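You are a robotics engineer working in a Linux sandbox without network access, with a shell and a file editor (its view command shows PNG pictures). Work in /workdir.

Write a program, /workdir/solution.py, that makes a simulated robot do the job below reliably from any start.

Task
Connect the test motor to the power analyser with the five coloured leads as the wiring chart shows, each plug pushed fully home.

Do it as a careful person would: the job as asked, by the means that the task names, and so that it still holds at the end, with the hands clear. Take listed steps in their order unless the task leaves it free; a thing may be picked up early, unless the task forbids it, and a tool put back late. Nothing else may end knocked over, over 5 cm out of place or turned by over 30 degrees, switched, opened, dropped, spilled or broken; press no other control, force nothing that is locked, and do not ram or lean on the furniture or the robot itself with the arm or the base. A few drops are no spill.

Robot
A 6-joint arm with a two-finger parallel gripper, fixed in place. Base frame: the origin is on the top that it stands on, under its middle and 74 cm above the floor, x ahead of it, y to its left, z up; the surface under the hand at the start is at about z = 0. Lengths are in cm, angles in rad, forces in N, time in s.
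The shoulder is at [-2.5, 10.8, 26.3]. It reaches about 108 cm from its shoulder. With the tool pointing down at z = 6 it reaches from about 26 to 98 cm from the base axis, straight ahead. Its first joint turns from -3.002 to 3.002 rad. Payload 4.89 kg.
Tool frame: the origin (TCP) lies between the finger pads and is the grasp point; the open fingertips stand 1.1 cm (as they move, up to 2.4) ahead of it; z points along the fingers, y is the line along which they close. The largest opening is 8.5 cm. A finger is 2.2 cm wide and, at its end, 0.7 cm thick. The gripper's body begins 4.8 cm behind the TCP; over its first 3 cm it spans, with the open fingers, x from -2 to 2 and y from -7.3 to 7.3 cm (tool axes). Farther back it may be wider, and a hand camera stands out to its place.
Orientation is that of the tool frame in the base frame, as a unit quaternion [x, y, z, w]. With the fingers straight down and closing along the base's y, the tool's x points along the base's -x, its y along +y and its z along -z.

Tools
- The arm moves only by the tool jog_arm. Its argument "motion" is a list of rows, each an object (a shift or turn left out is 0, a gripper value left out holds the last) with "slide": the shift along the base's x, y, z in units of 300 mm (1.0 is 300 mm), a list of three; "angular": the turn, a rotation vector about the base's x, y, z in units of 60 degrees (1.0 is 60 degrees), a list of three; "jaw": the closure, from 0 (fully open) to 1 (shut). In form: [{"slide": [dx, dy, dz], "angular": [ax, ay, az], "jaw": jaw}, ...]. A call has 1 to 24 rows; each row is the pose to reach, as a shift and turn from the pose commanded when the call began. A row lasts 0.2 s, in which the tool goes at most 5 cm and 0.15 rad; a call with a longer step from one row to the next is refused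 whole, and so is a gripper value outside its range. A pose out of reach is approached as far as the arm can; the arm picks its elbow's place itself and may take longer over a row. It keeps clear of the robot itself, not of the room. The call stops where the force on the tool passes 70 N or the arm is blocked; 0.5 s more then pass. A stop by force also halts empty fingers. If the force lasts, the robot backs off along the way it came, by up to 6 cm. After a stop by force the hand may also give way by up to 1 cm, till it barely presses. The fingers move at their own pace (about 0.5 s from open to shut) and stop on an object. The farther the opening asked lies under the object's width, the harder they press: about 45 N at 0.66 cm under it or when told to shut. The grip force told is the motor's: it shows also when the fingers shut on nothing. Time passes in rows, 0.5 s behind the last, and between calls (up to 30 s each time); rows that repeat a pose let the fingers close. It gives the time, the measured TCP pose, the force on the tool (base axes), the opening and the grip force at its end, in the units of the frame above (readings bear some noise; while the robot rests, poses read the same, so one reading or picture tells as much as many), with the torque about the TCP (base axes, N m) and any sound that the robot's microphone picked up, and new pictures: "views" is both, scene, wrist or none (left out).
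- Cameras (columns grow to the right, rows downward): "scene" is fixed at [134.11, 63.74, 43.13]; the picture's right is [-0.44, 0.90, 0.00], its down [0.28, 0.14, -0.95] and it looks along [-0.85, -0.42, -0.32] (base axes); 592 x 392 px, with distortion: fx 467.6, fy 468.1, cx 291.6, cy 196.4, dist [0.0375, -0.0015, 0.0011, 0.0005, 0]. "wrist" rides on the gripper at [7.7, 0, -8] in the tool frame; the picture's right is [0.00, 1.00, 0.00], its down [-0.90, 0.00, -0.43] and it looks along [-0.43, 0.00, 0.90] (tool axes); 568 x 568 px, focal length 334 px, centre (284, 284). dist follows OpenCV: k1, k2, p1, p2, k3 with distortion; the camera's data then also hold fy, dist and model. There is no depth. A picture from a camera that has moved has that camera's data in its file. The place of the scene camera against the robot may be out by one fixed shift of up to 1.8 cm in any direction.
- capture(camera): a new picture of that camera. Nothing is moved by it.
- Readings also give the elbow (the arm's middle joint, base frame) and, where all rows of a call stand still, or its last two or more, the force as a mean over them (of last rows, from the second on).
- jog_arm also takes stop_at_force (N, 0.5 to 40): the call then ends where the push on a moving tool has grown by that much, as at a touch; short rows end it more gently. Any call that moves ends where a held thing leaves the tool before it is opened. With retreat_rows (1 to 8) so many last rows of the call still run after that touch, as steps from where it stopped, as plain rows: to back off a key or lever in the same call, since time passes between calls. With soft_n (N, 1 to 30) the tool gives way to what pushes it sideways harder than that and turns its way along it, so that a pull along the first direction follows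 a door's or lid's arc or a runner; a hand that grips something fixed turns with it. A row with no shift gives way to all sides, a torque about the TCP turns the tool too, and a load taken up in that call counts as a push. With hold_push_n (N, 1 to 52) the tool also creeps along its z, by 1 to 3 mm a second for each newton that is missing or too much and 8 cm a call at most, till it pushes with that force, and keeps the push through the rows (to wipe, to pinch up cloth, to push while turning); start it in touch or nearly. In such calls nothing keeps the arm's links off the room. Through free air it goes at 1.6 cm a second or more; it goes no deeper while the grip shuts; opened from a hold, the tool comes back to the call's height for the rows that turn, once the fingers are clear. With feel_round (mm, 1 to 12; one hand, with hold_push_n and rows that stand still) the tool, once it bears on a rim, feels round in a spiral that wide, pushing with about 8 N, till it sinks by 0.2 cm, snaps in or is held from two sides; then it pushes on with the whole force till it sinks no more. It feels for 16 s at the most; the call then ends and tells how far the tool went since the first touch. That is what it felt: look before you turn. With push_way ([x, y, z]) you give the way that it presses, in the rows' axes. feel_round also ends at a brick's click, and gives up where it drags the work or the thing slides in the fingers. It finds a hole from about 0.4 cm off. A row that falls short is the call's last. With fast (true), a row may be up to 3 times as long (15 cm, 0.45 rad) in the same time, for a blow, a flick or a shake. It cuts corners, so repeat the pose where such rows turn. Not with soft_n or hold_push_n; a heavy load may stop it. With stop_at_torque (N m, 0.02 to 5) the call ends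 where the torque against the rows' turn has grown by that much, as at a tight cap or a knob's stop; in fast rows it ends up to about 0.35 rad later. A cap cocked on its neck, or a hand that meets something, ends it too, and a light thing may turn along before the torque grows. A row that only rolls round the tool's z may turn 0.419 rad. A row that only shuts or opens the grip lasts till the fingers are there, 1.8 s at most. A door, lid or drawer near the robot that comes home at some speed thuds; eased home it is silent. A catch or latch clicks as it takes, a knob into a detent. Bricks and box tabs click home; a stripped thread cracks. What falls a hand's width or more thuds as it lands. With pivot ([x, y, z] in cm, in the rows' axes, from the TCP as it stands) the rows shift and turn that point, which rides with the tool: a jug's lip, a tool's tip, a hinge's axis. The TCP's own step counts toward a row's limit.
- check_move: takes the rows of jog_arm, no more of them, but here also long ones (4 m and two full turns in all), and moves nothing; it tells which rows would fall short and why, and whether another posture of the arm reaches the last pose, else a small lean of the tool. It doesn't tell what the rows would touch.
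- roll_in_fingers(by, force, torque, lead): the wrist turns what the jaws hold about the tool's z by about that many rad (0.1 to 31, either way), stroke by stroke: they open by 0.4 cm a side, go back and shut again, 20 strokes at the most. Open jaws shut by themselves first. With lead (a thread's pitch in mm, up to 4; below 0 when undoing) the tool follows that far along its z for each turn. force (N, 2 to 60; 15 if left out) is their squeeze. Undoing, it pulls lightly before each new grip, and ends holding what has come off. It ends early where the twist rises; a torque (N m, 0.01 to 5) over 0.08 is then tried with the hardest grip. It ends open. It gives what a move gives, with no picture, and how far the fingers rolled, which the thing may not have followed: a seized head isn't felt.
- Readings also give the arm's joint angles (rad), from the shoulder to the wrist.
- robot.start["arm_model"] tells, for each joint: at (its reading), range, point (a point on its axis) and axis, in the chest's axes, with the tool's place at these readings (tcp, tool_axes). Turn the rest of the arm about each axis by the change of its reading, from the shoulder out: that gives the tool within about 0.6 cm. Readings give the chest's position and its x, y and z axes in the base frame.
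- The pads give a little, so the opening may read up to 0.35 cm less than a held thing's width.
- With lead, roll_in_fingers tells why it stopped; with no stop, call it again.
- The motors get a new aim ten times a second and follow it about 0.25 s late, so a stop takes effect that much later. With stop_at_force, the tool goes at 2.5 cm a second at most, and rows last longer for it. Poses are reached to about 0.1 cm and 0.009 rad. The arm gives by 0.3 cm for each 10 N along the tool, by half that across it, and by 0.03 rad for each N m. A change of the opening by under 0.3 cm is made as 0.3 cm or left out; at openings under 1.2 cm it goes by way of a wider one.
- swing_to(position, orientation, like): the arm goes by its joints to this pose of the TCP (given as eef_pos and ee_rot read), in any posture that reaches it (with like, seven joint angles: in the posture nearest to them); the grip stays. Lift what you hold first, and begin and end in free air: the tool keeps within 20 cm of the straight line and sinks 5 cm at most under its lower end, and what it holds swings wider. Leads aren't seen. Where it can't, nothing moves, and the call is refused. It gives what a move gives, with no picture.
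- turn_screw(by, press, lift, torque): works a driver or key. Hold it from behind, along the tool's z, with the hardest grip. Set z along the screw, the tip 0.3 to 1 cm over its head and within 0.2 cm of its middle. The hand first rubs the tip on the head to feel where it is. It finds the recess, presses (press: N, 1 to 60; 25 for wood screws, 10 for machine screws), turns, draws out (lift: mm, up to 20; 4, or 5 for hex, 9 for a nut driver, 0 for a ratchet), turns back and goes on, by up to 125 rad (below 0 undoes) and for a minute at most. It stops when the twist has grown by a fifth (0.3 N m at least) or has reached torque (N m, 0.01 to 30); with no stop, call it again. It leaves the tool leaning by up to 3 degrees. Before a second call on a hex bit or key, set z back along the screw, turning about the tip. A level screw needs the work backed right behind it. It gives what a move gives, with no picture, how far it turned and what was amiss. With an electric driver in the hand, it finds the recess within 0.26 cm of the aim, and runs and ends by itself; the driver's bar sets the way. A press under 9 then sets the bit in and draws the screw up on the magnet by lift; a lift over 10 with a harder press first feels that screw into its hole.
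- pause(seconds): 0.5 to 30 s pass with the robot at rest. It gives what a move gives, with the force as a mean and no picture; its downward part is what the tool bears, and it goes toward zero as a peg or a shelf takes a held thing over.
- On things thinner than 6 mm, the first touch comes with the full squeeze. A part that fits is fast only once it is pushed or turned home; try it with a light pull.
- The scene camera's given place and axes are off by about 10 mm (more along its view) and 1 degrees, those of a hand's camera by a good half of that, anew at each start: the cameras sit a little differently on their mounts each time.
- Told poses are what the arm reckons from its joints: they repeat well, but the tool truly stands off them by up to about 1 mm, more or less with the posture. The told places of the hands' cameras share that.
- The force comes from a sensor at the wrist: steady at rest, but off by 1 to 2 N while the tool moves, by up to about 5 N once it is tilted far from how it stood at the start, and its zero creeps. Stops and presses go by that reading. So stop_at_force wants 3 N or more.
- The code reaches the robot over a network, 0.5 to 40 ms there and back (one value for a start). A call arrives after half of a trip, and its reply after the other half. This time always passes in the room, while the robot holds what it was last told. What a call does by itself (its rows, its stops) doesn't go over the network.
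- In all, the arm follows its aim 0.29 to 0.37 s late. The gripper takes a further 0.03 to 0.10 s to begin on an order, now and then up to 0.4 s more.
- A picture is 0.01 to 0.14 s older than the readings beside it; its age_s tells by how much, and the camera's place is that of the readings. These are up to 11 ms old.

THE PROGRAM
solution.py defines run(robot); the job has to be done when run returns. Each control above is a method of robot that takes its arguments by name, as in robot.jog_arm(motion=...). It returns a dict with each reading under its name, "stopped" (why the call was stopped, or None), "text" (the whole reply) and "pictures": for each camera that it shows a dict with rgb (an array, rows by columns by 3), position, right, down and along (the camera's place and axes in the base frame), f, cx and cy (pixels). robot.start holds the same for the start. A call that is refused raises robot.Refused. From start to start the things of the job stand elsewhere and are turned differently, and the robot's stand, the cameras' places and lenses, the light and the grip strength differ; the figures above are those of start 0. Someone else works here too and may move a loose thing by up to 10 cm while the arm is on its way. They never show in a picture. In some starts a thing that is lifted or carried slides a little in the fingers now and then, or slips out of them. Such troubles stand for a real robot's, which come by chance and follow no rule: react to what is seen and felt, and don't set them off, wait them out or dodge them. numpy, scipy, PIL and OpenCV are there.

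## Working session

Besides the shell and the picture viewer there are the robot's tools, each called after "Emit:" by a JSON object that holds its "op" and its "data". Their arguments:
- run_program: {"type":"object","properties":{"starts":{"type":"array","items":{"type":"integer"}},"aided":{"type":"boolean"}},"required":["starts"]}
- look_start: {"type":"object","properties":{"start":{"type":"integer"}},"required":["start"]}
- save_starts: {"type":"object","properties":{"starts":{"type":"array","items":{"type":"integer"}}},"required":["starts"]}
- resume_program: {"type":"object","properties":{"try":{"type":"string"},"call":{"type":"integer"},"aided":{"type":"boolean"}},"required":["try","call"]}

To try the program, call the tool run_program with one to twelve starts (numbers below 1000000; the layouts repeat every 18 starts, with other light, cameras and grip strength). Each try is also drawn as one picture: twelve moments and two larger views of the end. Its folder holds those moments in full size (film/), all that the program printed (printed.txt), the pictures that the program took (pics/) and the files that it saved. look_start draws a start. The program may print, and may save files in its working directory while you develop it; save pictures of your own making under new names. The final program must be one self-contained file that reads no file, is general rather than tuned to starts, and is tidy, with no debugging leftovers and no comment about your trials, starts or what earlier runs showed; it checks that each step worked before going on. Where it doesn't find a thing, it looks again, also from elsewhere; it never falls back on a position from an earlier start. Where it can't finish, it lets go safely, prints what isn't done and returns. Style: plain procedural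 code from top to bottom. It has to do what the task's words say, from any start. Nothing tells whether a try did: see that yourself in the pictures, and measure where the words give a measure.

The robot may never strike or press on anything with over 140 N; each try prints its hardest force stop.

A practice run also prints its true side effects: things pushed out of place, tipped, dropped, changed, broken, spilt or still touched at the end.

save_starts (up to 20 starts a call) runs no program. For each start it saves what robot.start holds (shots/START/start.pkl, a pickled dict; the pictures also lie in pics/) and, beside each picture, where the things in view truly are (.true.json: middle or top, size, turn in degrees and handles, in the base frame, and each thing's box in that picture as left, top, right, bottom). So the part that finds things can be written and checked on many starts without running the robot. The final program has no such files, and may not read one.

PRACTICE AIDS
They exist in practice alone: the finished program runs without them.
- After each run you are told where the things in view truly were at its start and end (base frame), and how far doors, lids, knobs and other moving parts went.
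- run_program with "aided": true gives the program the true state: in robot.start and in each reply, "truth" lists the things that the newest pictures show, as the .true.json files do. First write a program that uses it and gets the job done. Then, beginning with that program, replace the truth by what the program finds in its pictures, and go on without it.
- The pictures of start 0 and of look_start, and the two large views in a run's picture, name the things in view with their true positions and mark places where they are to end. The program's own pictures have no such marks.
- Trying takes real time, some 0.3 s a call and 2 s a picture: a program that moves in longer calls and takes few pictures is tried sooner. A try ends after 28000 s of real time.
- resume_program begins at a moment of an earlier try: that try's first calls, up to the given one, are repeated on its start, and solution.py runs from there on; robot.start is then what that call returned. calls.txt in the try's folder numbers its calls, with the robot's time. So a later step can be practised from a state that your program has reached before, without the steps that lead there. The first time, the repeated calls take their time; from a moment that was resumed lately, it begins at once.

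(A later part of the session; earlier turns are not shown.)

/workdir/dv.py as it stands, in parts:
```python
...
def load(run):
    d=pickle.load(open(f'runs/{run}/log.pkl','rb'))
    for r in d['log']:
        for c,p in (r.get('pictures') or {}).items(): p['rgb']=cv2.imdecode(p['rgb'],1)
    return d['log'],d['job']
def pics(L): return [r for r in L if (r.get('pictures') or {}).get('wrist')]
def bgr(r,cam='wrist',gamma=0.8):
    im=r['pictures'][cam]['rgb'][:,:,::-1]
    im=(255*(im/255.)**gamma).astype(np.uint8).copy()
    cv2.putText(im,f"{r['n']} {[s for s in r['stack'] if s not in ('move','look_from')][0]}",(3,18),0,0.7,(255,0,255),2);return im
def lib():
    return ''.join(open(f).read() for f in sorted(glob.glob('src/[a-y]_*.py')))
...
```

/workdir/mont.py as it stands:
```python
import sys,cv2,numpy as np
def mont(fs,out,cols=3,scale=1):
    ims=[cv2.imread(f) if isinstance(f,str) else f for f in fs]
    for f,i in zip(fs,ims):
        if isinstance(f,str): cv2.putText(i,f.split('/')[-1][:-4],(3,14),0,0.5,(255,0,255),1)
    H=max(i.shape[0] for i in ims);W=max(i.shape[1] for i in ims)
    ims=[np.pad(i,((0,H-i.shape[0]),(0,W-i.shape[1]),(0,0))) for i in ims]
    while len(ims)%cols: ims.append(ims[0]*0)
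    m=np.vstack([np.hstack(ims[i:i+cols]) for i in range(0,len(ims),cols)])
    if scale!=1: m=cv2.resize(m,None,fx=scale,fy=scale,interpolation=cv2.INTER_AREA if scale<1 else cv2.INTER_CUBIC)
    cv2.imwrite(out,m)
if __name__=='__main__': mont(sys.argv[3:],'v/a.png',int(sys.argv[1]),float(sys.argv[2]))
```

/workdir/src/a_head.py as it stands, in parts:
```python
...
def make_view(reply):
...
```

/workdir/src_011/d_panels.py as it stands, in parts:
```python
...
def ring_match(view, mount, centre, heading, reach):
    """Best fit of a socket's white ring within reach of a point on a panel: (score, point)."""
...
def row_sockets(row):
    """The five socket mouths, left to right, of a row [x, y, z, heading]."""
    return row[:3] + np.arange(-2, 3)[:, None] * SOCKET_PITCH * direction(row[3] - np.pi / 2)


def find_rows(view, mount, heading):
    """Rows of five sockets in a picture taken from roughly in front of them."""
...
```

```bash
cd /workdir && cat src/h_carry.py src/m_main.py src/z_dev.py; cat build.sh sm.py nt.sh rng.sh
```

```text
# ---------------------------------------------------------------- carrying and laying leads

def hang_pose(job, spot, height):
    """The hand pose from which a lifted lead's free plug hangs over a spot; near the base it leans less."""
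    heading = np.arctan2(job["along"][1], job["along"][0])
    poses = [facing_pose(spot, heading, -2.5, height, lean) for lean in (HANG_LEAN, 0.5, 0.2)]
    return next((pose for pose in poses if reach_error(job, pose) > -1), poses[-1])


def landing_spot(job, views, colour, label):
    """A free spot for a lead's second plug, a cable's length beyond the first socket."""
    start = bench_place(job, job["sockets"][label][0])[0]
    beyond, out = (grid.ravel() for grid in np.meshgrid(np.arange(14, 33), np.arange(12, 22)))
    spots = bench_point(job, start + beyond, out)
    heading = np.arctan2(job["along"][1], job["along"][0])
    room = room_for_plug(job, views, [c for c in CHART if c != colour], spots - 3 * job["along"], heading)
    scores = np.minimum(room, 6) - 0.12 * np.abs(beyond + out - 43) - 0.6 * np.maximum(np.hypot(beyond, out) - 35, 0)
    scores -= 0.05 * np.abs(out - 19) + np.abs([reach_error(job, hang_pose(job, spot, HANG_HEIGHT)) for spot in spots])
    note(job, "spot", spots[scores.argmax()].round(1), room[scores.argmax()].round(1))  # DEV
    return spots[scores.argmax()]


def over_socket(job, label, grip):
    return raised(pin_pose(job, label, grip, -3.5), 10.5)


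def hoist(job, spot):
    """Lift a whole lead clear of the others and let its free end hang over a spot."""
    along, out, _ = bench_place(job, job["pose"][:3])
    clear = [*bench_point(job, along, max(out, 10), TRAVEL_HEIGHT), *job["pose"][3:]]
    top = hang_pose(job, bench_point(job, along, np.clip(out + 3, 14, 21)), HANG_HEIGHT)
    return (move(job, [raised(job["pose"], 9), clear, top], stop_at_force=9)
            and move(job, [hang_pose(job, spot, HANG_HEIGHT)], gentle=True))


def lift_and_lay(job, spot, label, grip):
    """Hoist a lead by one plug, set its free plug down at the spot and bring the held one to its socket."""
    if not (hoist(job, spot) and holding(job)):
        return False
    end = over_socket(job, label, grip)
    run_in = bench_place(job, spot)[1] - bench_place(job, end[:3])[1]
    run_along = (spot - end[:3]) @ job["along"]
    corner = end + [*(0.8 * run_in * job["out"][:2] + 0.15 * run_along * job["along"][:2]), 0, 0, 0]
    corner[2] = end[2] + (44 - end[2]) * run_in / (run_in + run_along)
    return move(job, [hang_pose(job, spot, 46), corner, end], step=2.2) and holding(job)


def carry_across(job, label, grip):
    """Bring the second plug of a lead to its socket, low and without pulling at the first."""
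    end = over_socket(job, label, grip)
    along, out, _ = bench_place(job, job["pose"][:3])
    path = [raised(job["pose"], 8), [*bench_point(job, along, max(out, 12), 11), *job["pose"][3:]],
            end + [*(3 * job["out"]), 0, 0], end]
    return move(job, path, stop_at_force=9) and holding(job)


def spot_scores(job, views, colour, along, out, heading):
    """Spots of a grid on the bench, and how well a plug of this lead would lie at each."""
    spots = bench_point(job, *(grid.ravel() for grid in np.meshgrid(along, out)))
    scores = np.minimum(room_for_plug(job, views, [c for c in CHART if c != colour], spots, heading), 4)
    scores -= np.maximum(36 - np.linalg.norm(spots[:, :2] - job["shoulder"][:2], axis=1), 0)
    for label in set(CHART[colour]) & job["seated"]:
        scores -= np.maximum(np.linalg.norm(spots - job["sockets"][label][0], axis=1) - 32, 0)
    return spots, scores


def lower_and_let_go(job):
    """Go straight down with what the fingers still hold, as far as there is room, and let go."""
    pose = job["pose"]
    while pose[2] > tips_height(pose[4]) + 1.5 and hand_fits(job, raised(pose, pose[2] - 1)):
        pose = raised(pose, pose[2] - 1)
    if job["reply"]["width"] > 0.08 and pose[2] < job["pose"][2]:
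        move(job, [pose], stop_at_force=5)
    let_go(job)


def lay_down(job, path):
    """Follow a path that ends on the bench, as far as nothing holds the hand up, and let go."""
    move(job, path, stop_at_force=10)
    note(job, "laid", path[-1].round(1))  # DEV
    lower_and_let_go(job)


def set_down(job, views, colour, lean):
    """Lay what the fingers still hold on the nearest free spot in front of the panels."""
    if job["reply"]["width"] < 0.08:
        return let_go(job)
    here = job["pose"]
    along = bench_place(job, here[:3])[0] + np.arange(-12, 13)
    spots, scores = spot_scores(job, views, colour, along, np.arange(12, 22), job["heading"])
    spot = spots[np.argmax(scores - 0.1 * np.linalg.norm(spots[:, :2] - here[:2], axis=1))]
    pose = facing_pose(spot, job["heading"], 0, tips_height(lean) + 0.5, lean)
    clear = raised(here, max(here[2], 12)) + [*(2 * job["out"]), 0, 0]
    lay_down(job, [clear, raised(pose, max(here[2] / 2, 12)), pose])


def pinch_places(job, view, colour):
    """Places where a lead's cable lies clear of all others, as rows of [x, y, z, heading]."""
    mask = cv2.GaussianBlur(colour_mask(view, colour) * view["clear"], (0, 0), 1.2)
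    rows, cols = np.nonzero(mask > 0.3)
    points = on_level(view, job["mount"], np.column_stack([cols, rows]), 0.25)
    along, out, _ = bench_place(job, points).T
    points = points[(np.abs(along) < 55) & (out > -20) & (out < BENCH_DEPTH - 1.5)]
    points = points[np.unique(np.round(points / 0.25), axis=0, return_index=True)[1]][:4000]
    if len(points) == 0:
        return np.zeros((0, 4))
    points = points[in_sight(job, view, points)]
    turns, lengthwise, beside = np.radians(np.arange(0, 180, 10)), np.linspace(-1.4, 1.4, 9), np.linspace(0.7, 2.1, 6)
    places = []
    for turn in turns if len(points) else []:
        headings = np.full(len(points), turn)
        line = cover(job, view, strip(points, headings, lengthwise, np.zeros(1), 0.25)[:, :, 0], [colour]).mean(1)
        grid = strip(points, headings, lengthwise, np.concatenate([-beside, beside]), 0.25)
        mess = np.sort(cover(job, view, grid.reshape(len(points), -1, 3)), 1)[:, -4:].mean(1)
        places += [(score, *point, turn) for score, point in zip(line - mess, points) if score > 0.4]
    kept = []
    for _, *place in sorted(places, reverse=True):
        if all(np.hypot(place[0] - other[0], place[1] - other[1]) > 1.5 for other in kept):
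            kept.append(place)
    return np.reshape(kept, (-1, 4))


def pinch_pose(job, place):
    """A hand pose that takes the cable at this place, or None."""
    for lean in (0.0, 0.3):
        for heading in sorted((place[3], place[3] + np.pi), key=lambda h: -np.cos(h - job["heading"])):
            pose = facing_pose(place[:3], heading, FINGER_END * np.sin(lean) - 0.8 * (lean > 0), tips_height(lean) - 0.05, lean)
            if hand_fits(job, pose) and abs(wrap(wrist_heading(job, pose) - heading)) < 0.1:
                return pose
    return None


def pinch_cable(job, views, colour, plugs):
    """Grip a lead by its cable, near one of these plugs; tells whether the fingers have it."""
    anchors = np.array([plug[:3] - 4 * direction(plug[3]) for plug in plugs] or [bench_point(job, 0, BENCH_DEPTH)])
    places = np.concatenate([pinch_places(job, view, colour) for view in views])
    costs = np.linalg.norm(places[:, None, :3] - anchors, axis=2).min(1)
    costs += 2 * np.maximum(9 - bench_place(job, places[:, :3])[:, 1], 0) + 8 * tried_near(job, places[:, :3])
    place = next((place for place in places[np.argsort(costs)] if pinch_pose(job, place) is not None), None)
    note(job, "pinch", colour, len(places), place)  # DEV
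    if place is None:
        return False
    job["tried"].append(place[:3])
    close = pinch_places(job, look_down(job, place[:3], pinch_pose(job, place)[3], TRAVEL_HEIGHT), colour)
    offsets = np.linalg.norm(close[:, :3] - place[:3], axis=1)
    poses = [pinch_pose(job, close[i]) for i in np.argsort(offsets) if offsets[i] < 3]
    pose = next((pose for pose in poses if pose is not None), None)
    if pose is None:
        return False
    if grasp(job, pose) and 0.08 < job["reply"]["width"] < 1.48:
        return True
    let_go(job)
    return False


def spread_out(job, views, colour):
    """Hoist a loose lead that is held by its cable, and lay it out straight on top of the others."""
    heading = np.arctan2(job["along"][1], job["along"][0])
    spots, scores = spot_scores(job, views, colour, np.arange(8, 24), np.arange(14, 25), heading)
    scores -= np.abs([reach_error(job, hang_pose(job, spot, HANG_HEIGHT)) for spot in spots])
    spot = spots[np.argmax(scores - 0.1 * np.abs(bench_place(job, spots)[:, 0] - 20))]
    note(job, "spread", spot.round(1))  # DEV
    if hoist(job, spot):
        lay_down(job, [hang_pose(job, spot, 42), facing_pose(spot, heading, 36, tips_height(LEAN) + 1, LEAN)])
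    else:
        set_down(job, views, colour, LEAN)


def drag_out(job, views, colour, plug):
    """Draw the loose end of a lead that is held by its cable out to a free spot."""
    pose = job["pose"]
    spots, scores = spot_scores(job, views, colour, np.arange(-30, 26), np.arange(13, 22), plug[3])
    shifts = (spots - plug[:3]) * [1, 1, 0]
    scores -= 0.1 * np.abs(np.linalg.norm(shifts, axis=1) - 6) + 0.1 * np.maximum(shifts @ direction(plug[3]), 0)
    scores -= 0.5 * np.maximum(bench_place(job, pose[:3] + shifts)[:, 1] - 25, 0)
    goal = pose + [*shifts[scores.argmax()], 0, 0]
    back = pose - [*(3 * direction(plug[3])[:2]), -1, 0, 0]
    note(job, "drag to", spots[scores.argmax()].round(1), goal.round(1))  # DEV
    lay_down(job, [back, raised((back + goal) / 2, 8), raised(goal, 6), raised(goal, pose[2] + 0.6)])


def free_lead(job, views, colour, plugs):
    """Move a lead by its cable so that a plug comes to lie where it can be gripped."""
    if not pinch_cable(job, views, colour, plugs):
        return
    if len(open_ends(job, colour)) == 2:
        spread_out(job, views, colour)
    else:
        drag_out(job, views, colour, plugs[0] if plugs else np.array([*job["pose"][:2], 0, job["heading"], 0]))


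def tried_near(job, points):
    """How often the fingers have already had no luck at each of these points."""
    return sum((np.linalg.norm(points[..., :2] - spot[:2], axis=-1) < 2.0) * 1 for spot in job["tried"])


# ---------------------------------------------------------------- the job

def choose_lead(job, views):
    """The lead to work on next, its loose plugs, and the one to take (None if none can be taken)."""
    choices = []
    for rank, colour in enumerate(("red", "yellow", "green", "black", "blue")):
        ends = open_ends(job, colour)
        if not ends:
            continue
        found = loose_plugs(job, views, colour)[:len(ends)]
        plugs = [plug for _, plug in found]
        urge = 0.3 * rank - 6 * (len(ends) == 1) + 1.5 * job["setbacks"][colour]
        choices.append((urge + 4, colour, plugs, None))
        for view, plug in found:
            plan = plan_grip(job, view, colour, plug)
            note(job, "option", colour, plug.round(1), plan and round(plan[0], 2))  # DEV
            if plan is not None:
                choices.append((urge + plan[0] + 4.5 * tried_near(job, plug[:3]), colour, plugs, plug))
    return min(choices, key=lambda choice: choice[0])[1:]


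def connect_end(job, views, colour, plug):
    """Take a loose plug to the next open socket of its lead; tells whether it sits there."""
    ends = open_ends(job, colour)
    label, grip = ends[0], take_plug(job, colour, plug)
    if grip is None:
        job["tried"].append(plug[:3])
        return False
    if len(ends) == 2:
        arrived = lift_and_lay(job, landing_spot(job, views, colour, label), label, grip)
    else:
        arrived = carry_across(job, label, grip)
    note(job, "arrived", arrived); peek(job)  # DEV
    aim = enter_socket(job, colour, label, grip) if arrived else None
    if aim is None:
        set_down(job, views, colour, grip["lean"])
        return False
    if not weak(job):  # DEV
        push_home(job, label, aim)  # UNINDENT
    let_go(job)
    job["seated"].add(label)
    job["tried"].clear()
    if not job["snapped"]:
        mend_seats(job)
    return label in job["seated"]


def work_on_a_lead(job):
    """Look over the bench, then plug in one end of a lead or free one that can't be taken."""
    views = survey(job)
    colour, plugs, plug = choose_lead(job, views)
    plug = force_drag(job, colour, plug)  # DEV
    note(job, "ROUND", colour, plug, len(job["seated"]))  # DEV
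    if plug is not None and connect_end(job, views, colour, plug):
        job["setbacks"][colour] = 0
        return
    job["setbacks"][colour] += 1
    if plug is None and (plugs or job["setbacks"][colour] > 1):
        free_lead(job, views, colour, plugs)
    if job["setbacks"][colour] % 4 == 3:
        check_seats(job)


def connect_leads(job):
    """Connect all leads and see that each plug is home.  Returns the sockets where one is not."""
    rounds = 0
    while True:
        while len(job["seated"]) < len(job["sockets"]) and rounds < ROUNDS:
            work_on_a_lead(job)
            rounds += 1
        proud = mend_seats(job)
        if len(job["seated"]) == len(job["sockets"]) or rounds == ROUNDS:
            return [label for label in job["sockets"] if label in proud or label not in job["seated"]]


def run(robot):
    shoulder = np.add(robot.start["chest position"], robot.start["arm_model"]["point"][0])
    job = {"robot": robot, "shoulder": shoulder, "mount": np.zeros(6), "seated": set(), "tried": [],
           "setbacks": dict.fromkeys(CHART, 0), "snapped": False}
    globals()["JOB"] = job  # DEV
    take_reading(job, robot.start)
    try:
        if not find_panels(job):
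            print("Not done: the sockets of the motor and the analyser were not found; no lead is connected.")
            return
        missing = connect_leads(job)
        move(job, [raised(job["pose"], 35)])
        print(f"Not done: no plug is home in {', '.join(missing)}." if missing else "All ten plugs are home.")
        survey(job)  # DEV
    except robot.Refused as refusal:
        open_labels = [label for labels in CHART.values() for label in labels if label not in job["seated"]]
        print(f"Not done: a move was refused ({refusal}); still open: {', '.join(open_labels) or 'the last check'}.")
        if job["reply"]["width"] < OPENING - 0.3:
            lower_and_let_go(job)

import pickle as _pk
_run = run
class _Rec:
    def __init__(s, robot):
        s._r = robot; s.start = robot.start; s.Refused = robot.Refused; s.log = []; s.n = 0
    def __getattr__(s, name):
        f = getattr(s._r, name)
        def call(**kw):
            import sys
            r = f(**kw)
            if name != "check_move": s.n += 1
            fr = sys._getframe(1); st = []
            while fr and len(st) < 4:
                st.append(fr.f_code.co_name); fr = fr.f_back
            d = {k: v for k, v in r.items()}
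            d["call"] = (name, kw); d["n"] = s.n; d["stack"] = st
            if d.get("pictures"):
                d["pictures"] = {c: {**p, "rgb": cv2.imencode(".png", p["rgb"])[1]} for c, p in d["pictures"].items()}
            s.log.append(d)
            return r
        return call
def run(robot):
    rec = _Rec(robot)
    globals()["REC"] = rec
    try:
        _run(rec)
    finally:
        j = {k: v for k, v in globals().get("JOB", {}).items() if k not in ("robot", "reply", "views")}
        _pk.dump({"log": rec.log, "job": j}, open("log.pkl", "wb"))
def note(job, *words):
    r = job["reply"]
    with open("notes.txt", "a") as f, np.printoptions(suppress=True, precision=2, linewidth=250):
        heard = r["text"].split("heard")[1:]
        print(f"[{REC.n} t{r['time_s']:.0f}]", *words, "|", np.round(r["eef_pos"], 1), np.round(r["ft_force"], 0), r["width"], (r["stopped"] or "")[:50], *[h[:30].strip() for h in heard], file=f)
def peek(job):
    job["robot"].capture(camera="scene")

SPOIL, DRAG, WEAK = False, False, False
def weak(job): return WEAK and len(job["seated"]) % 3 != 2
def spoil(job, aim, attempt):
    if not SPOIL: return aim
    k = len(job["seated"])
    # along the line of sight (first try), or a plain offset (first two tries)
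    sight = unit(pin_tip(aim) - CAMERA_IN_TOOL); up = held_axis(aim["lean"] - np.pi / 2)
    if k % 3 == 0 and attempt == 0: return {**aim, "middle": aim["middle"] + sight * (0.5 if k % 2 else -0.5)}
    if k % 3 == 1 and attempt < 2: return {**aim, "middle": aim["middle"] + up * (0.35 if k % 2 else -0.35)}
    if k % 3 == 2 and attempt < 2: return {**aim, "middle": aim["middle"] + np.array([0, 0.3, 0]) + up * (0.15 if k % 2 else -0.15)}
    return aim
def force_drag(job, colour, plug):
    key = (colour, len(job["seated"]))
    if DRAG and key not in job.setdefault("dragged", set()):
        job["dragged"].add(key); job["setbacks"][colour] -= 1; return None
    return plug

def audit(job, path):
    if "rows" not in job: return
    far = dict(job, shoulder=np.array([-100., 0, 0]), seated=set())
    arm = min(clearance(far, job["shoulder"] + arm_posture(job, p)[2]) for p in path)
    hand = min(clearance(far, p[:3] + HAND_POINTS @ tool_axes(*p[3:]).T).min() for p in path if p[2] > 8) if any(p[2] > 8 for p in path) else 9
    if arm < 8 or hand < 0.3: note(job, "AUDIT", round(arm, 1), round(hand, 1), path[-1].round(1))

DROP = False
_move = move
_rng = np.random.default_rng()
def move(job, poses, **kw):
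    import sys
    caller = sys._getframe(1).f_code.co_name
    key = len(job["seated"])
    if DROP and caller in ("hoist", "lift_and_lay", "carry_across") and job.setdefault("drops", {}).get(key, 0) < 1:
        if _rng.random() < {"hoist": 0.3, "lift_and_lay": 1, "carry_across": 1}[caller]:
            job["drops"][key] = 1
            path = plan_path(job, poses, 4.2, False)
            cut = max(int(len(path) * _rng.uniform(0.2, 1.05)), 1)
            _move(job, path[:cut], **{k: v for k, v in kw.items() if k != "gentle"})
            _move(job, [job["pose"]], opening=OPENING, settle=2); _move(job, [job["pose"]], opening=0, settle=2)
            note(job, "DROP", caller)
            return False
    return _move(job, poses, **kw)
cd /workdir; cat src/[a-y]_*.py src/z_dev.py > solution.py; python3 -m py_compile solution.py
# one line of events per try
import sys,re,glob
for p in sys.argv[1:]:
  for d in sorted(glob.glob('runs/'+p)):
    o=[]
    for l in open(d+'/notes.txt'):
        w=l.split()
        if len(w)<3 or not w[0].startswith('['): continue
        n,k=w[0][1:],w[2]
        h=re.findall(r': (pop|thud)',l)
        if k=='ROUND': o.append(f"\n  {n}" if 0 else f" |{n} {w[3][:3]}{'-' if w[4]=='None' else ''}")
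        elif k=='close' and re.search(r'None \|',l): o.append('noplan' if '[[' in l else 'gone')
        elif k=='down' and float(re.findall(r'-?\d+\.\d*',l.split('down')[1])[2])>0.25: o.append('hit')
        elif k=='shut':
            wd=float(l.split('|')[1].split(']')[2].split()[0])
            if not 1.1<wd<1.48: o.append(f'w{wd}')
        elif k=='pinch' and 'None' in l: o.append('nopinch')
        elif k=='spread': o.append('spread')
        elif k=='drag': o.append('drag')
        elif k=='arrived' and w[3]=='False' and not o[-1].startswith('DROP') and o[-1]!='thud': o.append('STOP')
        elif k=='pin' and w[4]=='None': o.append('nopin')
        elif k=='in': o.append(w[3]+('' if float(w[5])>0.5 else '!'+w[5]))
        elif k=='felt': o.append('F'+w[4])
        elif k=='laid' and o[-1] not in('spread','drag'): o.append('laid')
        elif k=='seat' and float(w[4])>0.5 and float(w[5])>0.13: o.append(f'gap{w[3]}')
        elif k=='push' and w[4]=='False' and float(w[3])>2.3: o.append('slid')
        elif k=='DROP': o.append('DROP'+w[3][:1])
        elif k=='AUDIT': o.append('AUDIT'+w[3]+'/'+w[4])
        o+=h
    print(d[5:],*o)
# nt.sh run pattern
grep -E "$2" runs/$1/notes.txt | sed -e 's/np.float64//g; s/array//g; s/  */ /g' | cut -c1-${3:-170}
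# rng.sh run from to
awk -v a=$2 -v b=$3 '{n=substr($1,2)+0; if($1 ~ /^\[[0-9]+$/ && n>=a && n<=b) print}' runs/$1/notes.txt | grep -v option | sed -e 's/np.float64//g; s/array//g; s/  */ /g; s/{.middle.*}//' | cut -c1-${4:-190}
```

```bash
cd /workdir && cat dv.py vm.py && python3 - <<'E'
import pickle,numpy as np
for s in (36,47):
    L=pickle.load(open(f'runs/012_start{s}/log.pkl','rb'))['log']
    for r in L:
        F=np.linalg.norm(r.get('ft_force',[0,0,0]))
        st=r.get('stopped')
        kw=r['call'][1]
        if (st and 'stop_at_force' not in kw) or F>58:
            print(s,r['n'],r['stack'],np.round(r['eef_pos'],2),r['ft_force'],r['width'],r.get('gripper_force'),st)
E
```

```text
import pickle,cv2,numpy as np,sys,glob,time,json
from mont import mont
np.set_printoptions(suppress=True,linewidth=200,precision=2)
def load(run):
    d=pickle.load(open(f'runs/{run}/log.pkl','rb'))
    for r in d['log']:
        for c,p in (r.get('pictures') or {}).items(): p['rgb']=cv2.imdecode(p['rgb'],1)
    return d['log'],d['job']
def pics(L): return [r for r in L if (r.get('pictures') or {}).get('wrist')]
def bgr(r,cam='wrist',gamma=0.8):
    im=r['pictures'][cam]['rgb'][:,:,::-1]
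    im=(255*(im/255.)**gamma).astype(np.uint8).copy()
    cv2.putText(im,f"{r['n']} {[s for s in r['stack'] if s not in ('move','look_from')][0]}",(3,18),0,0.7,(255,0,255),2);return im
def lib():
    return ''.join(open(f).read() for f in sorted(glob.glob('src/[a-y]_*.py')))
def note(job,*w): print(*w)
def peek(job): pass
def things(r):
    t=r.get('truth') or []
    return t['things'] if isinstance(t,dict) else t
from dv import *
exec(lib())
ims=[]
cols={'yellow':(0,255,255),'red':(0,0,255),'green':(0,255,0),'blue':(255,80,0),'black':(255,255,255)}
for a in sys.argv[1:]:
    run,ns=a.split(':');L,J=load(run)
    for r in pics(L):
        if str(r['n']) in ns.split(','):
            v=make_view(r);m=sum(colour_mask(v,c)[...,None]*np.array(k) for c,k in cols.items())
            ims.append(np.vstack([bgr(r)[:320],np.clip(m[:320],0,255).astype(np.uint8)]))
mont(ims,'v/a.png',min(len(ims),3),1)
36 279 ['move', 'move', 'look_from', 'look_down'] [57.29 34.42 13.76] [3.2, -11.9, -1.3] 2.45 0.1 stopped in row 4: the force on the tool passed its limit at 96 N (the readings are from after the stop); the commanded pose is now the measured one
36 280 ['move', 'move', 'look_from', 'look_down'] [56.56 29.68 20.06] [-2.4, -8.6, -13.6] 2.32 0.0 stopped in row 6: the force on the tool passed its limit at 92 N (the readings are from after the stop); the commanded pose is now the measured one
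36 315 ['feel_for_hole', 'enter_socket', 'connect_end', 'work_on_a_lead'] [76.1  20.79  7.19] [0.9, 2.4, -1.4] 1.28 33.9 stopped in row 4: it sank and bears again, or is held from two sides; the commanded pose is now the measured one
36 348 ['push_home', 'press_from_behind', 'mend_seats', 'connect_end'] [50.11 21.71  6.11] [1.1, 62.0, -0.9] 0.76 33.1 None
47 6 ['move', 'move', 'look_from', 'calibrate'] [ 38.94 -14.87  22.28] [1.0, 4.7, 4.2] 8.44 0.1 stopped in row 14: the force on the tool passed its limit at 98 N (the readings are from after the stop); the commanded pose is now the measured one
47 8 ['move', 'move', 'look_from', 'calibrate'] [ 38.6  -16.13  22.83] [1.3, 5.6, 6.3] 8.44 0.0 stopped in row 2: the force on the tool passed its limit at 70 N (the readings are from after the stop); the commanded pose is now the measured one
47 9 ['move', 'move', 'look_from', 'calibrate'] [ 37.74 -20.49  24.43] [0.4, 7.2, 9.1] 8.28 0.0 stopped in row 3: the force on the tool passed its limit at 102 N (the readings are from after the stop); the commanded pose is now the measured one
47 10 ['move', 'move', 'look_from', 'calibrate'] [ 36.74 -25.45  25.95] [2.7, 3.5, 15.4] 8.21 0.0 stopped in row 4: the force on the tool passed its limit at 101 N (the readings are from after the stop); the commanded pose is now the measured one
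47 385 ['push_home', 'press_from_behind', 'mend_seats', 'connect_leads'] [69.73 16.8   6.15] [-1.6, 60.0, 1.9] 0.76 28.6 None
```

```bash
cd /workdir && python3 - <<'E'
from dv import *
L,J=load('012_start47')
for r in L[:26]:
    print(r['n'],r['stack'][1:],np.round(r['eef_pos'],1),r['ft_force'],r['width'],np.round(r['joint angles'],2),(r.get('stopped') or '')[:60])
print(J['rows'],J['shoulder'])
ims=[bgr(r) for r in pics(L)[:12]]
mont(ims,'v/a.png',4,0.7)
E
sh rng.sh 012_start47 1 26; cat runs/012_start47/printed.txt; ls runs/012_start47 runs/012_start47/film
```

```text
1 ['move', 'find_panels', 'run'] [46.  -4.2 51.9] [-0.8, 0.2, 1.0] 8.51 [-0.44 -0.25  0.    1.6   1.35  1.57 -0.44] 
2 ['move', 'look_from', 'find_panels'] [55.  0. 52.] [-1.0, -0.8, 0.5] 8.51 [-0.25  0.1   0.    1.24  1.15  1.62 -0.25] 
3 ['move', 'look_from', 'find_panels'] [49.1 22.9 50.1] [0.2, -0.3, 0.3] 8.51 [ 0.16 -0.07  0.    1.5   1.45  1.47  1.7 ] 
4 ['move', 'look_from', 'find_panels'] [48.6 34.4 26. ] [-1.0, 0.2, 1.8] 8.51 [0.61 0.33 0.   1.68 1.81 1.98 2.06] 
5 ['move', 'look_from', 'find_panels'] [41.6 34.6 26. ] [-0.2, 0.4, 1.6] 8.51 [0.66 0.26 0.   1.75 1.71 1.91 2.3 ] 
6 ['move', 'look_from', 'calibrate'] [ 38.9 -14.9  22.3] [1.0, 4.7, 4.2] 8.44 [-0.8  -0.35  0.    2.59  2.58  1.57 -0.03] stopped in row 14: the force on the tool passed its limit at
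[14 t32] calib [ 0.4 0.45 0.48 0.01 -0.01 -0.01] [[-15587.947, -4002.324, 4.57, -8194.528], [36.636, 12.004, 4.571, 4.713]] 17 0.15 | [28. 22.5 11.9] [-0. 1. 1.] 8.02 
[23 t54] calib [ 0.39 0.46 0.48 0.01 -0.01 -0.01] [[62.627, 12.042, 4.585, 4.713], [36.632, 12.024, 4.561, 4.716]] 31 0.24 | [44.8 22.5 12. ] [-1. 0. 1.] 8.02 
[25 t60] ROUND red [52.89 21.09 0.65 4.14 0. ] 0 | [65.6 19.4 40. ] [0. 0. 0.] 2.39 
[26 t64] close red [52.89 21.09 0.65 4.14 0. ] [[53.03 21.03 0.65 4.13 0. ]] (np.float32(0.0), ([53.54, 21.81, 2.7 , 4.13, 0.3 ])) | [49.3 15.6 19. ] [ 1. 0. -0.] 2.39 
All ten plugs are home.
runs/012_start47:
calls.txt
film
film.png
log.pkl
notes.txt
pics
printed.txt
solution.py

runs/012_start47/film:
00_0s.png
01_50s.png
02_118s.png
03_176s.png
04_244s.png
05_371s.png
06_520s.png
07_600s.png
08_692s.png
09_755s.png
10_874s.png
11_998s.pngTraceback (most recent call last):
  File "<stdin>", line 4, in <module>
KeyError: 'eef_pos'
```

View /workdir/v/a.png

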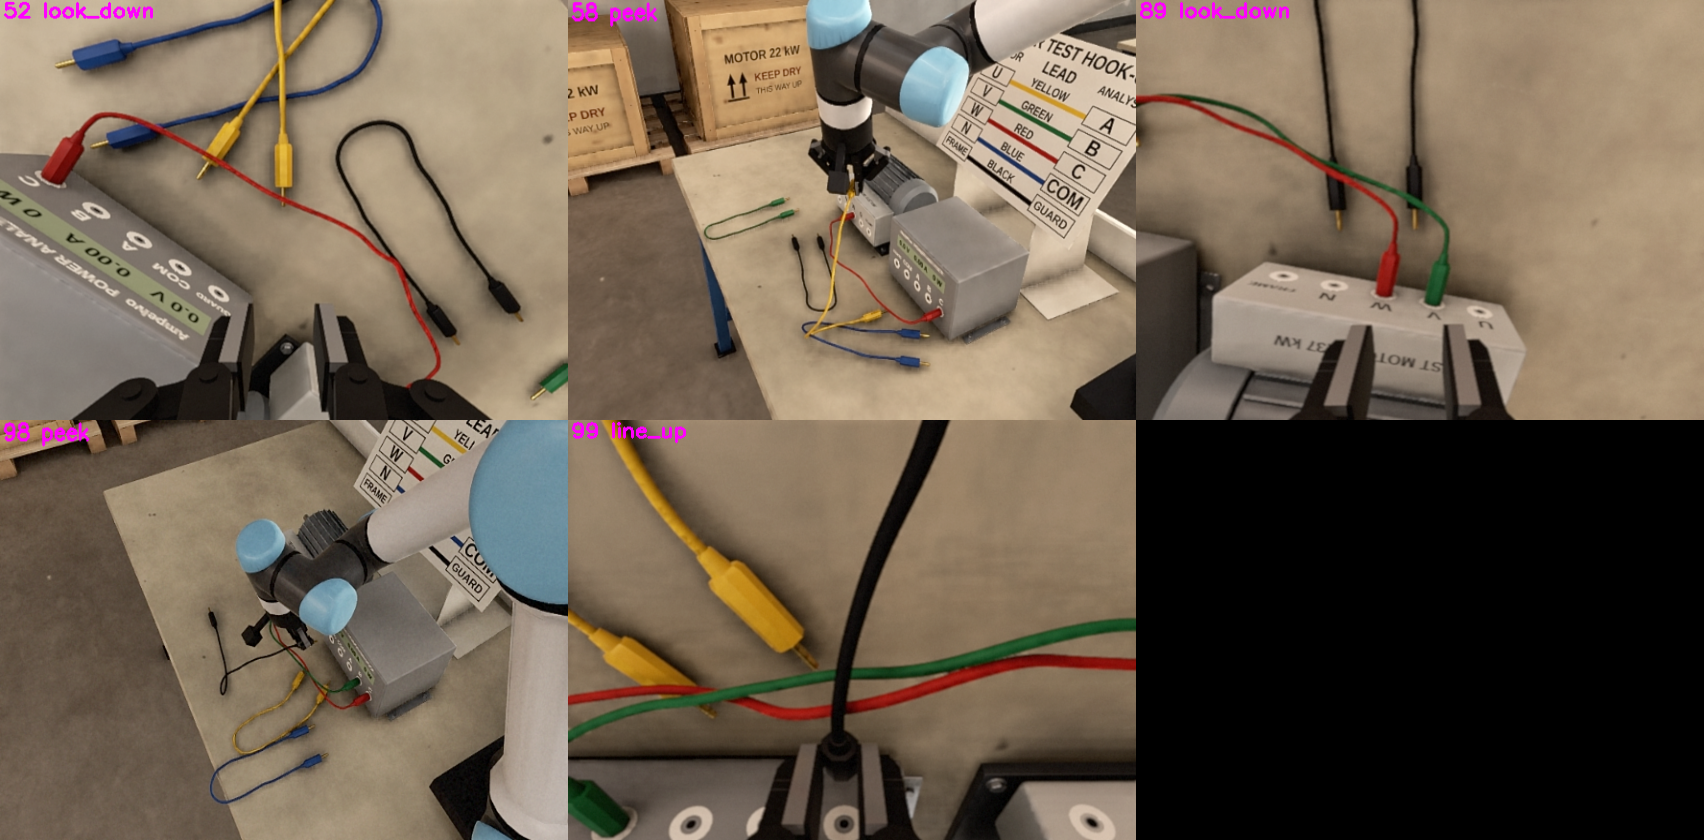

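```bash
cd /workdir && python3 - <<'E'
from dv import *
L,J=load('012_start47')
for r in L[:26]:
    if 'eef_pos' in r: print(r['n'],r['stack'][1:],np.round(r['eef_pos'],1),r['ft_force'],r['width'],np.round(r['joint angles'],2),(r.get('stopped') or '')[:60])
print(J['rows'],J['shoulder'])
ims=[bgr(r) for r in pics(L)[:12]]
mont(ims,'v/a.png',4,0.7)
E
```

```text
1 ['move', 'find_panels', 'run'] [46.  -4.2 51.9] [-0.8, 0.2, 1.0] 8.51 [-0.44 -0.25  0.    1.6   1.35  1.57 -0.44] 
2 ['move', 'look_from', 'find_panels'] [55.  0. 52.] [-1.0, -0.8, 0.5] 8.51 [-0.25  0.1   0.    1.24  1.15  1.62 -0.25] 
3 ['move', 'look_from', 'find_panels'] [49.1 22.9 50.1] [0.2, -0.3, 0.3] 8.51 [ 0.16 -0.07  0.    1.5   1.45  1.47  1.7 ] 
4 ['move', 'look_from', 'find_panels'] [48.6 34.4 26. ] [-1.0, 0.2, 1.8] 8.51 [0.61 0.33 0.   1.68 1.81 1.98 2.06] 
5 ['move', 'look_from', 'find_panels'] [41.6 34.6 26. ] [-0.2, 0.4, 1.6] 8.51 [0.66 0.26 0.   1.75 1.71 1.91 2.3 ] 
6 ['move', 'look_from', 'calibrate'] [ 38.9 -14.9  22.3] [1.0, 4.7, 4.2] 8.44 [-0.8  -0.35  0.    2.59  2.58  1.57 -0.03] stopped in row 14: the force on the tool passed its limit at
8 ['move', 'look_from', 'calibrate'] [ 38.6 -16.1  22.8] [1.3, 5.6, 6.3] 8.44 [-0.83 -0.35  0.    2.58  2.57  1.58 -0.06] stopped in row 2: the force on the tool passed its limit at 
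9 ['move', 'look_from', 'calibrate'] [ 37.7 -20.5  24.4] [0.4, 7.2, 9.1] 8.28 [-0.94 -0.36  0.    2.56  2.59  1.56 -0.22] stopped in row 3: the force on the tool passed its limit at 
10 ['move', 'look_from', 'calibrate'] [ 36.7 -25.4  26. ] [2.7, 3.5, 15.4] 8.21 [-1.08 -0.34  0.    2.51  2.57  1.5  -0.32] stopped in row 4: the force on the tool passed its limit at 
11 ['move', 'look_from', 'calibrate'] [45.2 22.4 13.6] [-1.0, -0.3, 1.2] 8.02 [0.26 0.22 0.   2.2  2.34 1.64 2.65] 
12 ['move', 'look_from', 'calibrate'] [36.5 18.6  8. ] [-0.5, 0.2, 1.6] 8.02 [0.28 0.22 0.   2.49 2.65 1.74 1.86] 
13 ['move', 'look_from', 'calibrate'] [36.6 25.7 10. ] [-1.3, 0.4, 2.3] 8.02 [0.64 0.39 0.   2.14 2.13 2.04 2.32] 
14 ['move', 'look_from', 'calibrate'] [28.  22.5 11.9] [-0.3, 0.7, 1.3] 8.02 [0.63 0.04 0.   2.62 2.7  1.92 1.4 ] 
15 ['move', 'look_from', 'find_panels'] [59.6 34.4 26. ] [-0.8, 0.3, 1.9] 8.02 [0.5  0.54 0.   1.36 1.66 1.96 2.13] 
16 ['move', 'look_from', 'calibrate'] [70.7 22.6 14. ] [-0.1, 0.3, 1.0] 8.02 [0.16 0.67 0.   1.46 2.05 1.63 2.53] 
17 ['move', 'look_from', 'calibrate'] [62.2 18.8  8. ] [-0.9, 0.0, 1.4] 8.02 [0.16 0.59 0.   1.84 2.39 1.74 1.74] 
18 ['move', 'look_from', 'calibrate'] [62.2 25.8 10.1] [-2.1, 0.7, 2.1] 8.02 [0.42 0.72 0.   1.56 2.01 2.12 2.06] 
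19 ['move', 'look_from', 'calibrate'] [53.5 22.5 12. ] [-0.3, 1.0, 0.9] 8.02 [0.32 0.4  0.   2.15 2.71 1.87 1.07] 
20 ['move', 'look_from', 'calibrate'] [27.6 22.6 14. ] [-0.5, 0.1, 1.1] 8.02 [ 0.44 -0.14  0.    2.61  2.5   1.67  1.21] 
21 ['move', 'look_from', 'calibrate'] [36.1 18.7  8. ] [-0.7, 0.3, 0.7] 8.02 [0.28 0.21 0.   2.5  2.66 1.73 1.86] 
22 ['move', 'look_from', 'calibrate'] [36.2 25.8 10. ] [-1.3, 0.7, 2.2] 8.02 [0.65 0.38 0.   2.14 2.13 2.04 2.31] 
23 ['move', 'look_from', 'calibrate'] [44.8 22.5 12. ] [-1.0, 0.4, 1.4] 8.02 [0.31 0.35 0.   2.03 2.06 1.73 2.7 ] 
24 ['move', 'look_from', 'look_down'] [32.7 20.3 40. ] [-0.2, 0.8, 0.1] 2.39 [ 0.13 -0.5   0.    2.06  1.58  1.44  1.7 ] 
25 ['move', 'look_from', 'look_down'] [65.6 19.4 40. ] [0.0, 0.0, 0.2] 2.39 [0.05 0.27 0.   1.39 1.66 1.44 1.62] 
26 ['move', 'look_from', 'look_down'] [49.3 15.6 19. ] [0.7, 0.1, -0.2] 2.39 [-0.01  0.06  0.    2.24  2.37  1.46  2.14] 
[array([62.63, 12.04,  4.58,  4.71]), array([36.63, 12.02,  4.56,  4.72])] [ 6.01 -0.01 26.29]
```

View /workdir/v/a.png

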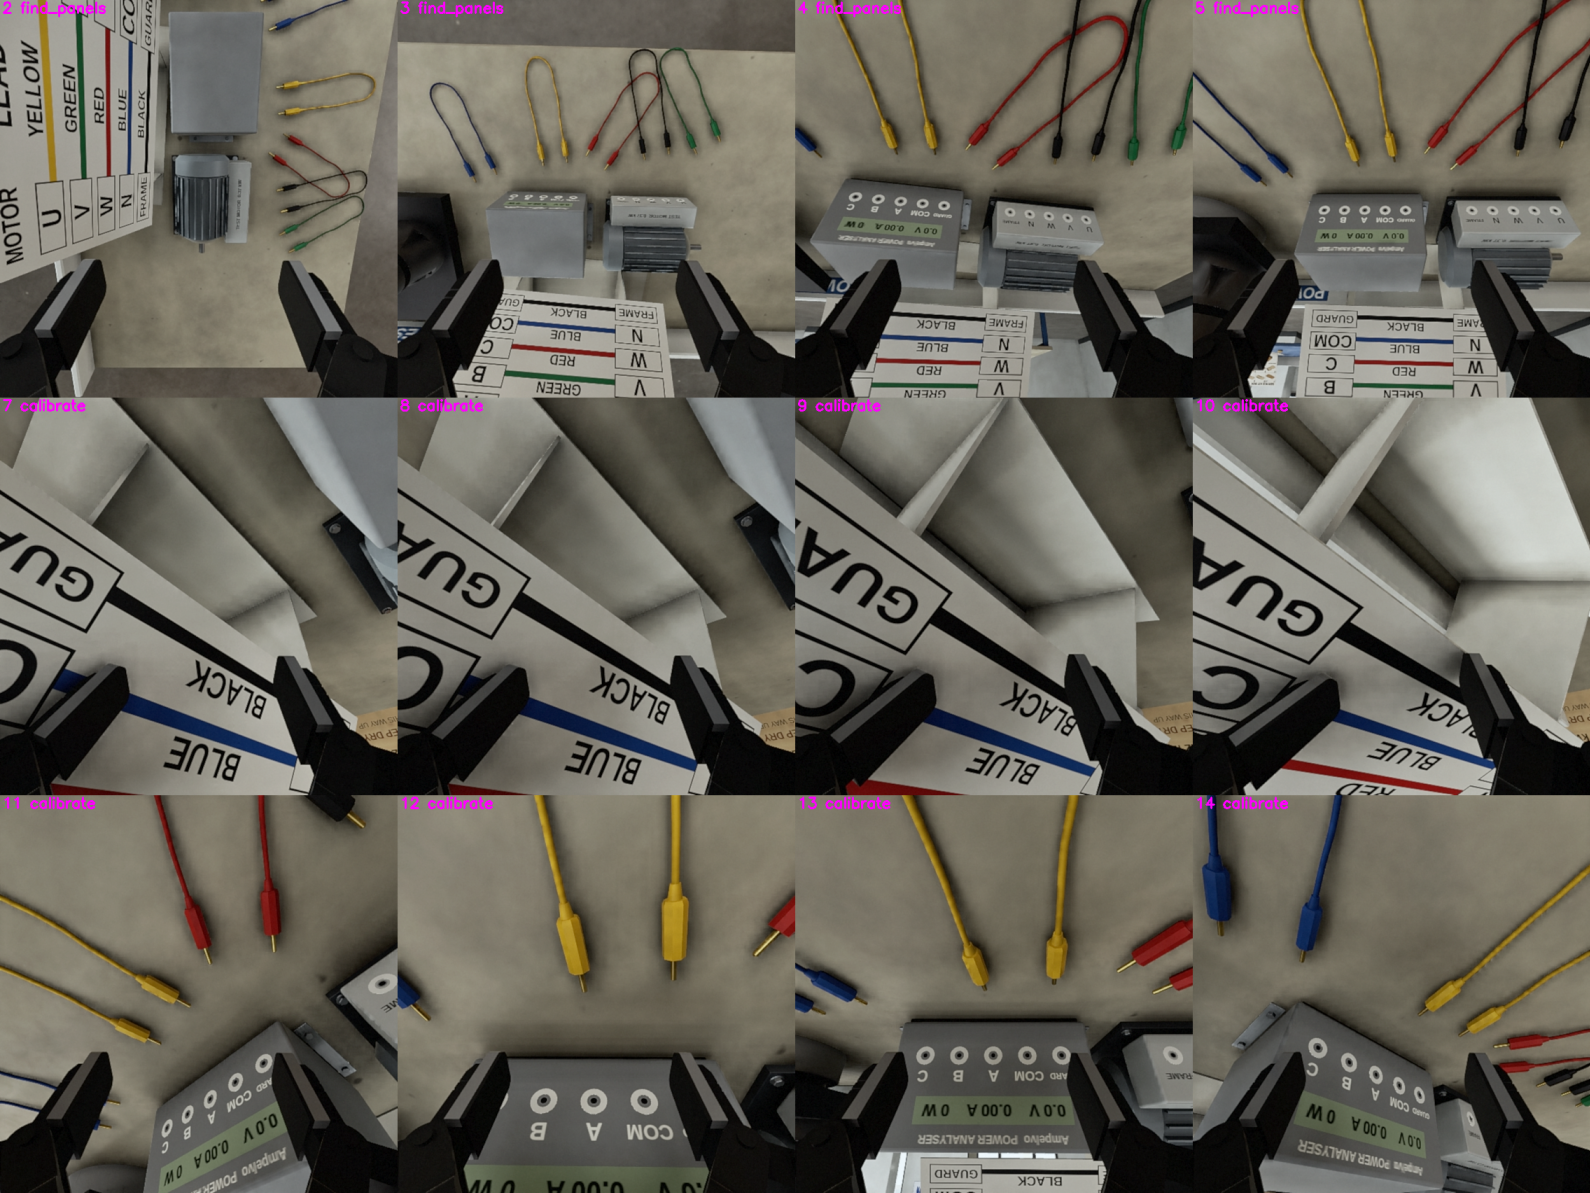

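```bash
cd /workdir && python3 - <<'E'
from dv import *
exec(lib())
L,J=load('012_start47')
for n in (4,5,15):
    r=[x for x in pics(L) if x['n']==n][0];v=make_view(r)
    h=np.arctan2(*(v['tool']@[-1,0,0])[1::-1])
    rows=find_rows(v,np.zeros(6),h)
    print(n,h,np.round(rows,2))
    for row in J['rows']:
        print('  true-mount',[round(float(ring_match(v,J['mount'],s,row[3],0.4)[0]),2) for s in row_sockets(row)])
    for row in rows:
        print('  found',[round(float(ring_match(v,np.zeros(6),s,row[3],0.6)[0]),2) for s in row_sockets(row)])
E
sh rng.sh 012_start36 255 296; python3 - <<'E'
from dv import *
L,J=load('012_start36')
for r in L[268:284]:
    if 'eef_pos' in r: print(r['n'],r['stack'][1:],np.round(r['eef_pos'],1),r['ft_force'],r['width'],np.round(r['joint angles'],2),(r.get('stopped') or '')[:60])
print(J['rows'],J['shoulder'])
ims=[bgr(r) for r in pics(L) if 266<r['n']<284]
mont(ims,'v/a.png',4,0.7)
E
```

```text
4 -1.410031423451668 [[36.1  10.45  4.57  4.7 ]]
  true-mount [0.93, 0.93, 0.93, 0.94, 0.94]
  true-mount [0.93, 0.93, 0.93, 0.93, 0.93]
  found [0.92, 0.92, 0.92, 0.92, 0.92]
5 -1.5811771658045886 [[36.21 10.34  4.57  4.7 ]
 [63.43 10.08  4.57  4.7 ]]
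  true-mount [0.93, 0.93, 0.94, 0.93, 0.93]
  true-mount [0.93, 0.93, 0.93, 0.93, 0.93]
  found [0.92, 0.92, 0.92, 0.93, 0.93]
  found [0.9, 0.9, 0.9, 0.89, 0.91]
15 -1.5822442412458408 [[35.61 10.51  4.57  4.7 ]
 [62.5  10.25  4.57  4.7 ]]
  true-mount [0.93, 0.94, 0.93, 0.93, 0.94]
  true-mount [0.94, 0.94, 0.94, 0.93, 0.94]
  found [0.93, 0.93, 0.93, 0.93, 0.93]
  found [0.91, 0.92, 0.91, 0.91, 0.92]
[256 t705] ROUND green [69.13 38.46 0.65 -0.01 0. ] 7 | [81.6 28.4 40. ] [ 0. 0. -1.] 2.39 
[257 t710] close green [69.13 38.46 0.65 -0.01 0. ] [[69.18 38.4 0.65 -0.02 0. ]] (np.float32(0.0), ([68.24, 38.42, 2.7 , -0.02, 0.3 ])) | [75.6 38.4 19. ] [ 1. 0. -1.] 2.39 
[260 t716] down [ 0.04 0.03 0.03 -0. -0. ] | [68.3 38.4 2.7] [-0. 0. -0.] 2.39 
[261 t717] shut True | [68.3 38.4 2.7] [-0. 0. -0.] 1.28 
[264 t730] DROP carry_across | [76.1 24.6 10.4] [ 1. 0. -1.] 0.0 
[264 t730] arrived False | [76.1 24.6 10.4] [ 1. 0. -1.] 0.0 
[269 t738] ROUND green None 7 | [41.6 24.4 40. ] [ 1. 0. -1.] 2.39 
[269 t738] pinch green 18 [59.69 31.84 0.25 2.44] | [41.6 24.4 40. ] [ 1. 0. -1.] 2.39 
[273 t747] down [-0.04 -0.05 0.06 -6.29 0.01] | [59.6 33. 2.4] [ 1. 1. -0.] 2.39 stopped in row 4: the force on the tool changed by
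[274 t749] shut True | [59.6 33. 2.4] [ 0. 0. -1.] 0.32 
[274 t749] drag to [70.5 32. 0. ] [57.4 43.4 2.4 -0.7 0. ] | [59.6 33. 2.4] [ 0. 0. -1.] 0.32 
[275 t752] laid [57.4 43.4 3. -0.7 0. ] | [57.9 35.9 4.1] [-1. -6. -1.] 0.32 stopped in row 2: the force on the tool changed by
[281 t763] ROUND green None 7 | [83.6 22.5 40.4] [-0. 0. -1.] 2.39 
[281 t763] pinch green 13 [51.9 39.3 0.25 2.62] | [83.6 22.5 40.4] [-0. 0. -1.] 2.39 
[285 t772] down [-0.05 0.02 0.06 -6.28 0. ] | [52.1 39.4 2.4] [ 1. 1. -0.] 2.39 stopped in row 5: the force on the tool changed by
[286 t774] shut True | [52.1 39.4 2.4] [ 1. 0. -0.] 0.23 
[286 t774] drag to [34.5 38. 0. ] [34.5 38. 2.4 -0.5 0. ] | [52.1 39.4 2.4] [ 1. 0. -0.] 0.23 
[287 t776] laid [34.5 38. 3. -0.5 0. ] | [51.8 41.2 3.1] [-1. -5. 0.] 0.23 stopped in row 2: the force on the tool changed by
[290 t782] seat U 0.83 0.04 | [72.5 15.4 19. ] [ 0. 1. -0.] 2.36 
[290 t782] seat V 0.0 -0.4 | [72.5 15.4 19. ] [ 0. 1. -0.] 2.36 
[290 t782] seat W 0.0 -0.4 | [72.5 15.4 19. ] [ 0. 1. -0.] 2.36 
[290 t782] seat N 0.81 0.08 | [72.5 15.4 19. ] [ 0. 1. -0.] 2.36 
[290 t782] seat FRAME 0.94 0.0 | [72.5 15.4 19. ] [ 0. 1. -0.] 2.36 
[291 t784] seat A 0.96 0.0 | [46.5 15.4 19. ] [ 1. 1. -1.] 2.36 
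[291 t784] seat B 0.93 0.04 | [46.5 15.4 19. ] [ 1. 1. -1.] 2.36 
[291 t784] seat C 0.0 -0.4 | [46.5 15.4 19. ] [ 1. 1. -1.] 2.36 
[291 t784] seat COM 0.97 0.12 | [46.5 15.4 19. ] [ 1. 1. -1.] 2.36 
[291 t784] seat GUARD 0.92 0.0 | [46.5 15.4 19. ] [ 1. 1. -1.] 2.36 
[294 t792] ROUND green None 7 | [81.4 28.3 40. ] [ 0. 1. -1.] 2.36 
[294 t792] pinch green 27 [49.19 40.28 0.25 0.7 ] | [81.4 28.3 40. ] [ 0. 1. -1.] 2.36 
269 ['move', 'look_from', 'look_down'] [41.6 24.4 40. ] [0.9, 0.5, -0.8] 2.39 [ 0.21 -0.23  0.    1.9   1.7   1.44  1.78] 
270 ['move', 'look_from', 'look_down'] [64.8 27.6 19. ] [0.1, 0.6, -0.6] 2.39 [0.19 0.52 0.   1.57 2.   1.47 0.89] 
271 ['move', 'come_down', 'grasp'] [59.7 33.   6.7] [0.7, 0.6, -0.7] 2.39 [0.34 0.65 0.   1.77 2.42 1.57 1.03] 
272 ['move', 'come_down', 'grasp'] [59.6 33.1  3.2] [0.5, 0.3, -0.6] 2.39 [0.34 0.71 0.   1.78 2.49 1.57 1.03] 
273 ['move', 'come_down', 'grasp'] [59.6 33.   2.4] [0.6, 0.6, -0.2] 2.39 [0.34 0.72 0.   1.78 2.51 1.58 1.04] stopped in row 4: the force on the tool changed by as much a
274 ['move', 'grasp', 'pinch_cable'] [59.6 33.   2.4] [0.4, 0.4, -0.8] 0.32 [0.34 0.72 0.   1.78 2.51 1.58 1.04] 
275 ['move', 'lay_down', 'drag_out'] [57.9 35.9  4.1] [-1.3, -6.2, -0.8] 0.32 [0.39 0.7  0.   1.77 2.47 1.58 1.1 ] stopped in row 2: the force on the tool changed by as much a
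276 ['move', 'lower_and_let_go', 'lay_down'] [58.  35.9  3.1] [-1.3, -5.8, -0.4] 0.32 [0.39 0.71 0.   1.77 2.49 1.58 1.09] 
277 ['move', 'let_go', 'lower_and_let_go'] [58.  35.6  3. ] [-1.8, -15.4, 0.5] 2.23 [0.39 0.71 0.   1.78 2.49 1.58 1.09] 
278 ['move', 'let_go', 'lower_and_let_go'] [57.4 35.7  7.6] [4.1, -30.6, -8.1] 2.39 [0.39 0.62 0.   1.78 2.41 1.58 1.11] 
279 ['move', 'look_from', 'look_down'] [57.3 34.4 13.8] [3.2, -11.9, -1.3] 2.45 [0.39 0.51 0.   1.76 2.26 1.61 1.11] stopped in row 4: the force on the tool passed its limit at 
280 ['move', 'look_from', 'look_down'] [56.6 29.7 20.1] [-2.4, -8.6, -13.6] 2.32 [0.32 0.37 0.   1.77 2.1  1.61 1.23] stopped in row 6: the force on the tool passed its limit at 
281 ['move', 'look_from', 'look_down'] [83.6 22.5 40.4] [-0.1, 0.5, -0.9] 2.39 [0.07 0.78 0.   0.6  1.41 1.44 1.65] 
282 ['move', 'look_from', 'look_down'] [57.7 36.  19. ] [0.8, 0.6, -0.8] 2.39 [0.35 0.48 0.   1.64 2.03 1.47 0.87] 
283 ['move', 'come_down', 'grasp'] [52.1 39.3  6.7] [0.6, 0.3, -0.4] 2.39 [0.48 0.61 0.   1.85 2.46 1.58 1.01] 
284 ['move', 'come_down', 'grasp'] [52.2 39.3  3.3] [0.7, 0.5, -0.5] 2.39 [0.48 0.67 0.   1.85 2.52 1.57 1.01] 
[array([72.51, 16.95,  4.57, -1.57]), array([46.53, 16.97,  4.57, -1.57])] [ 6.01 -0.01 26.31]
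```

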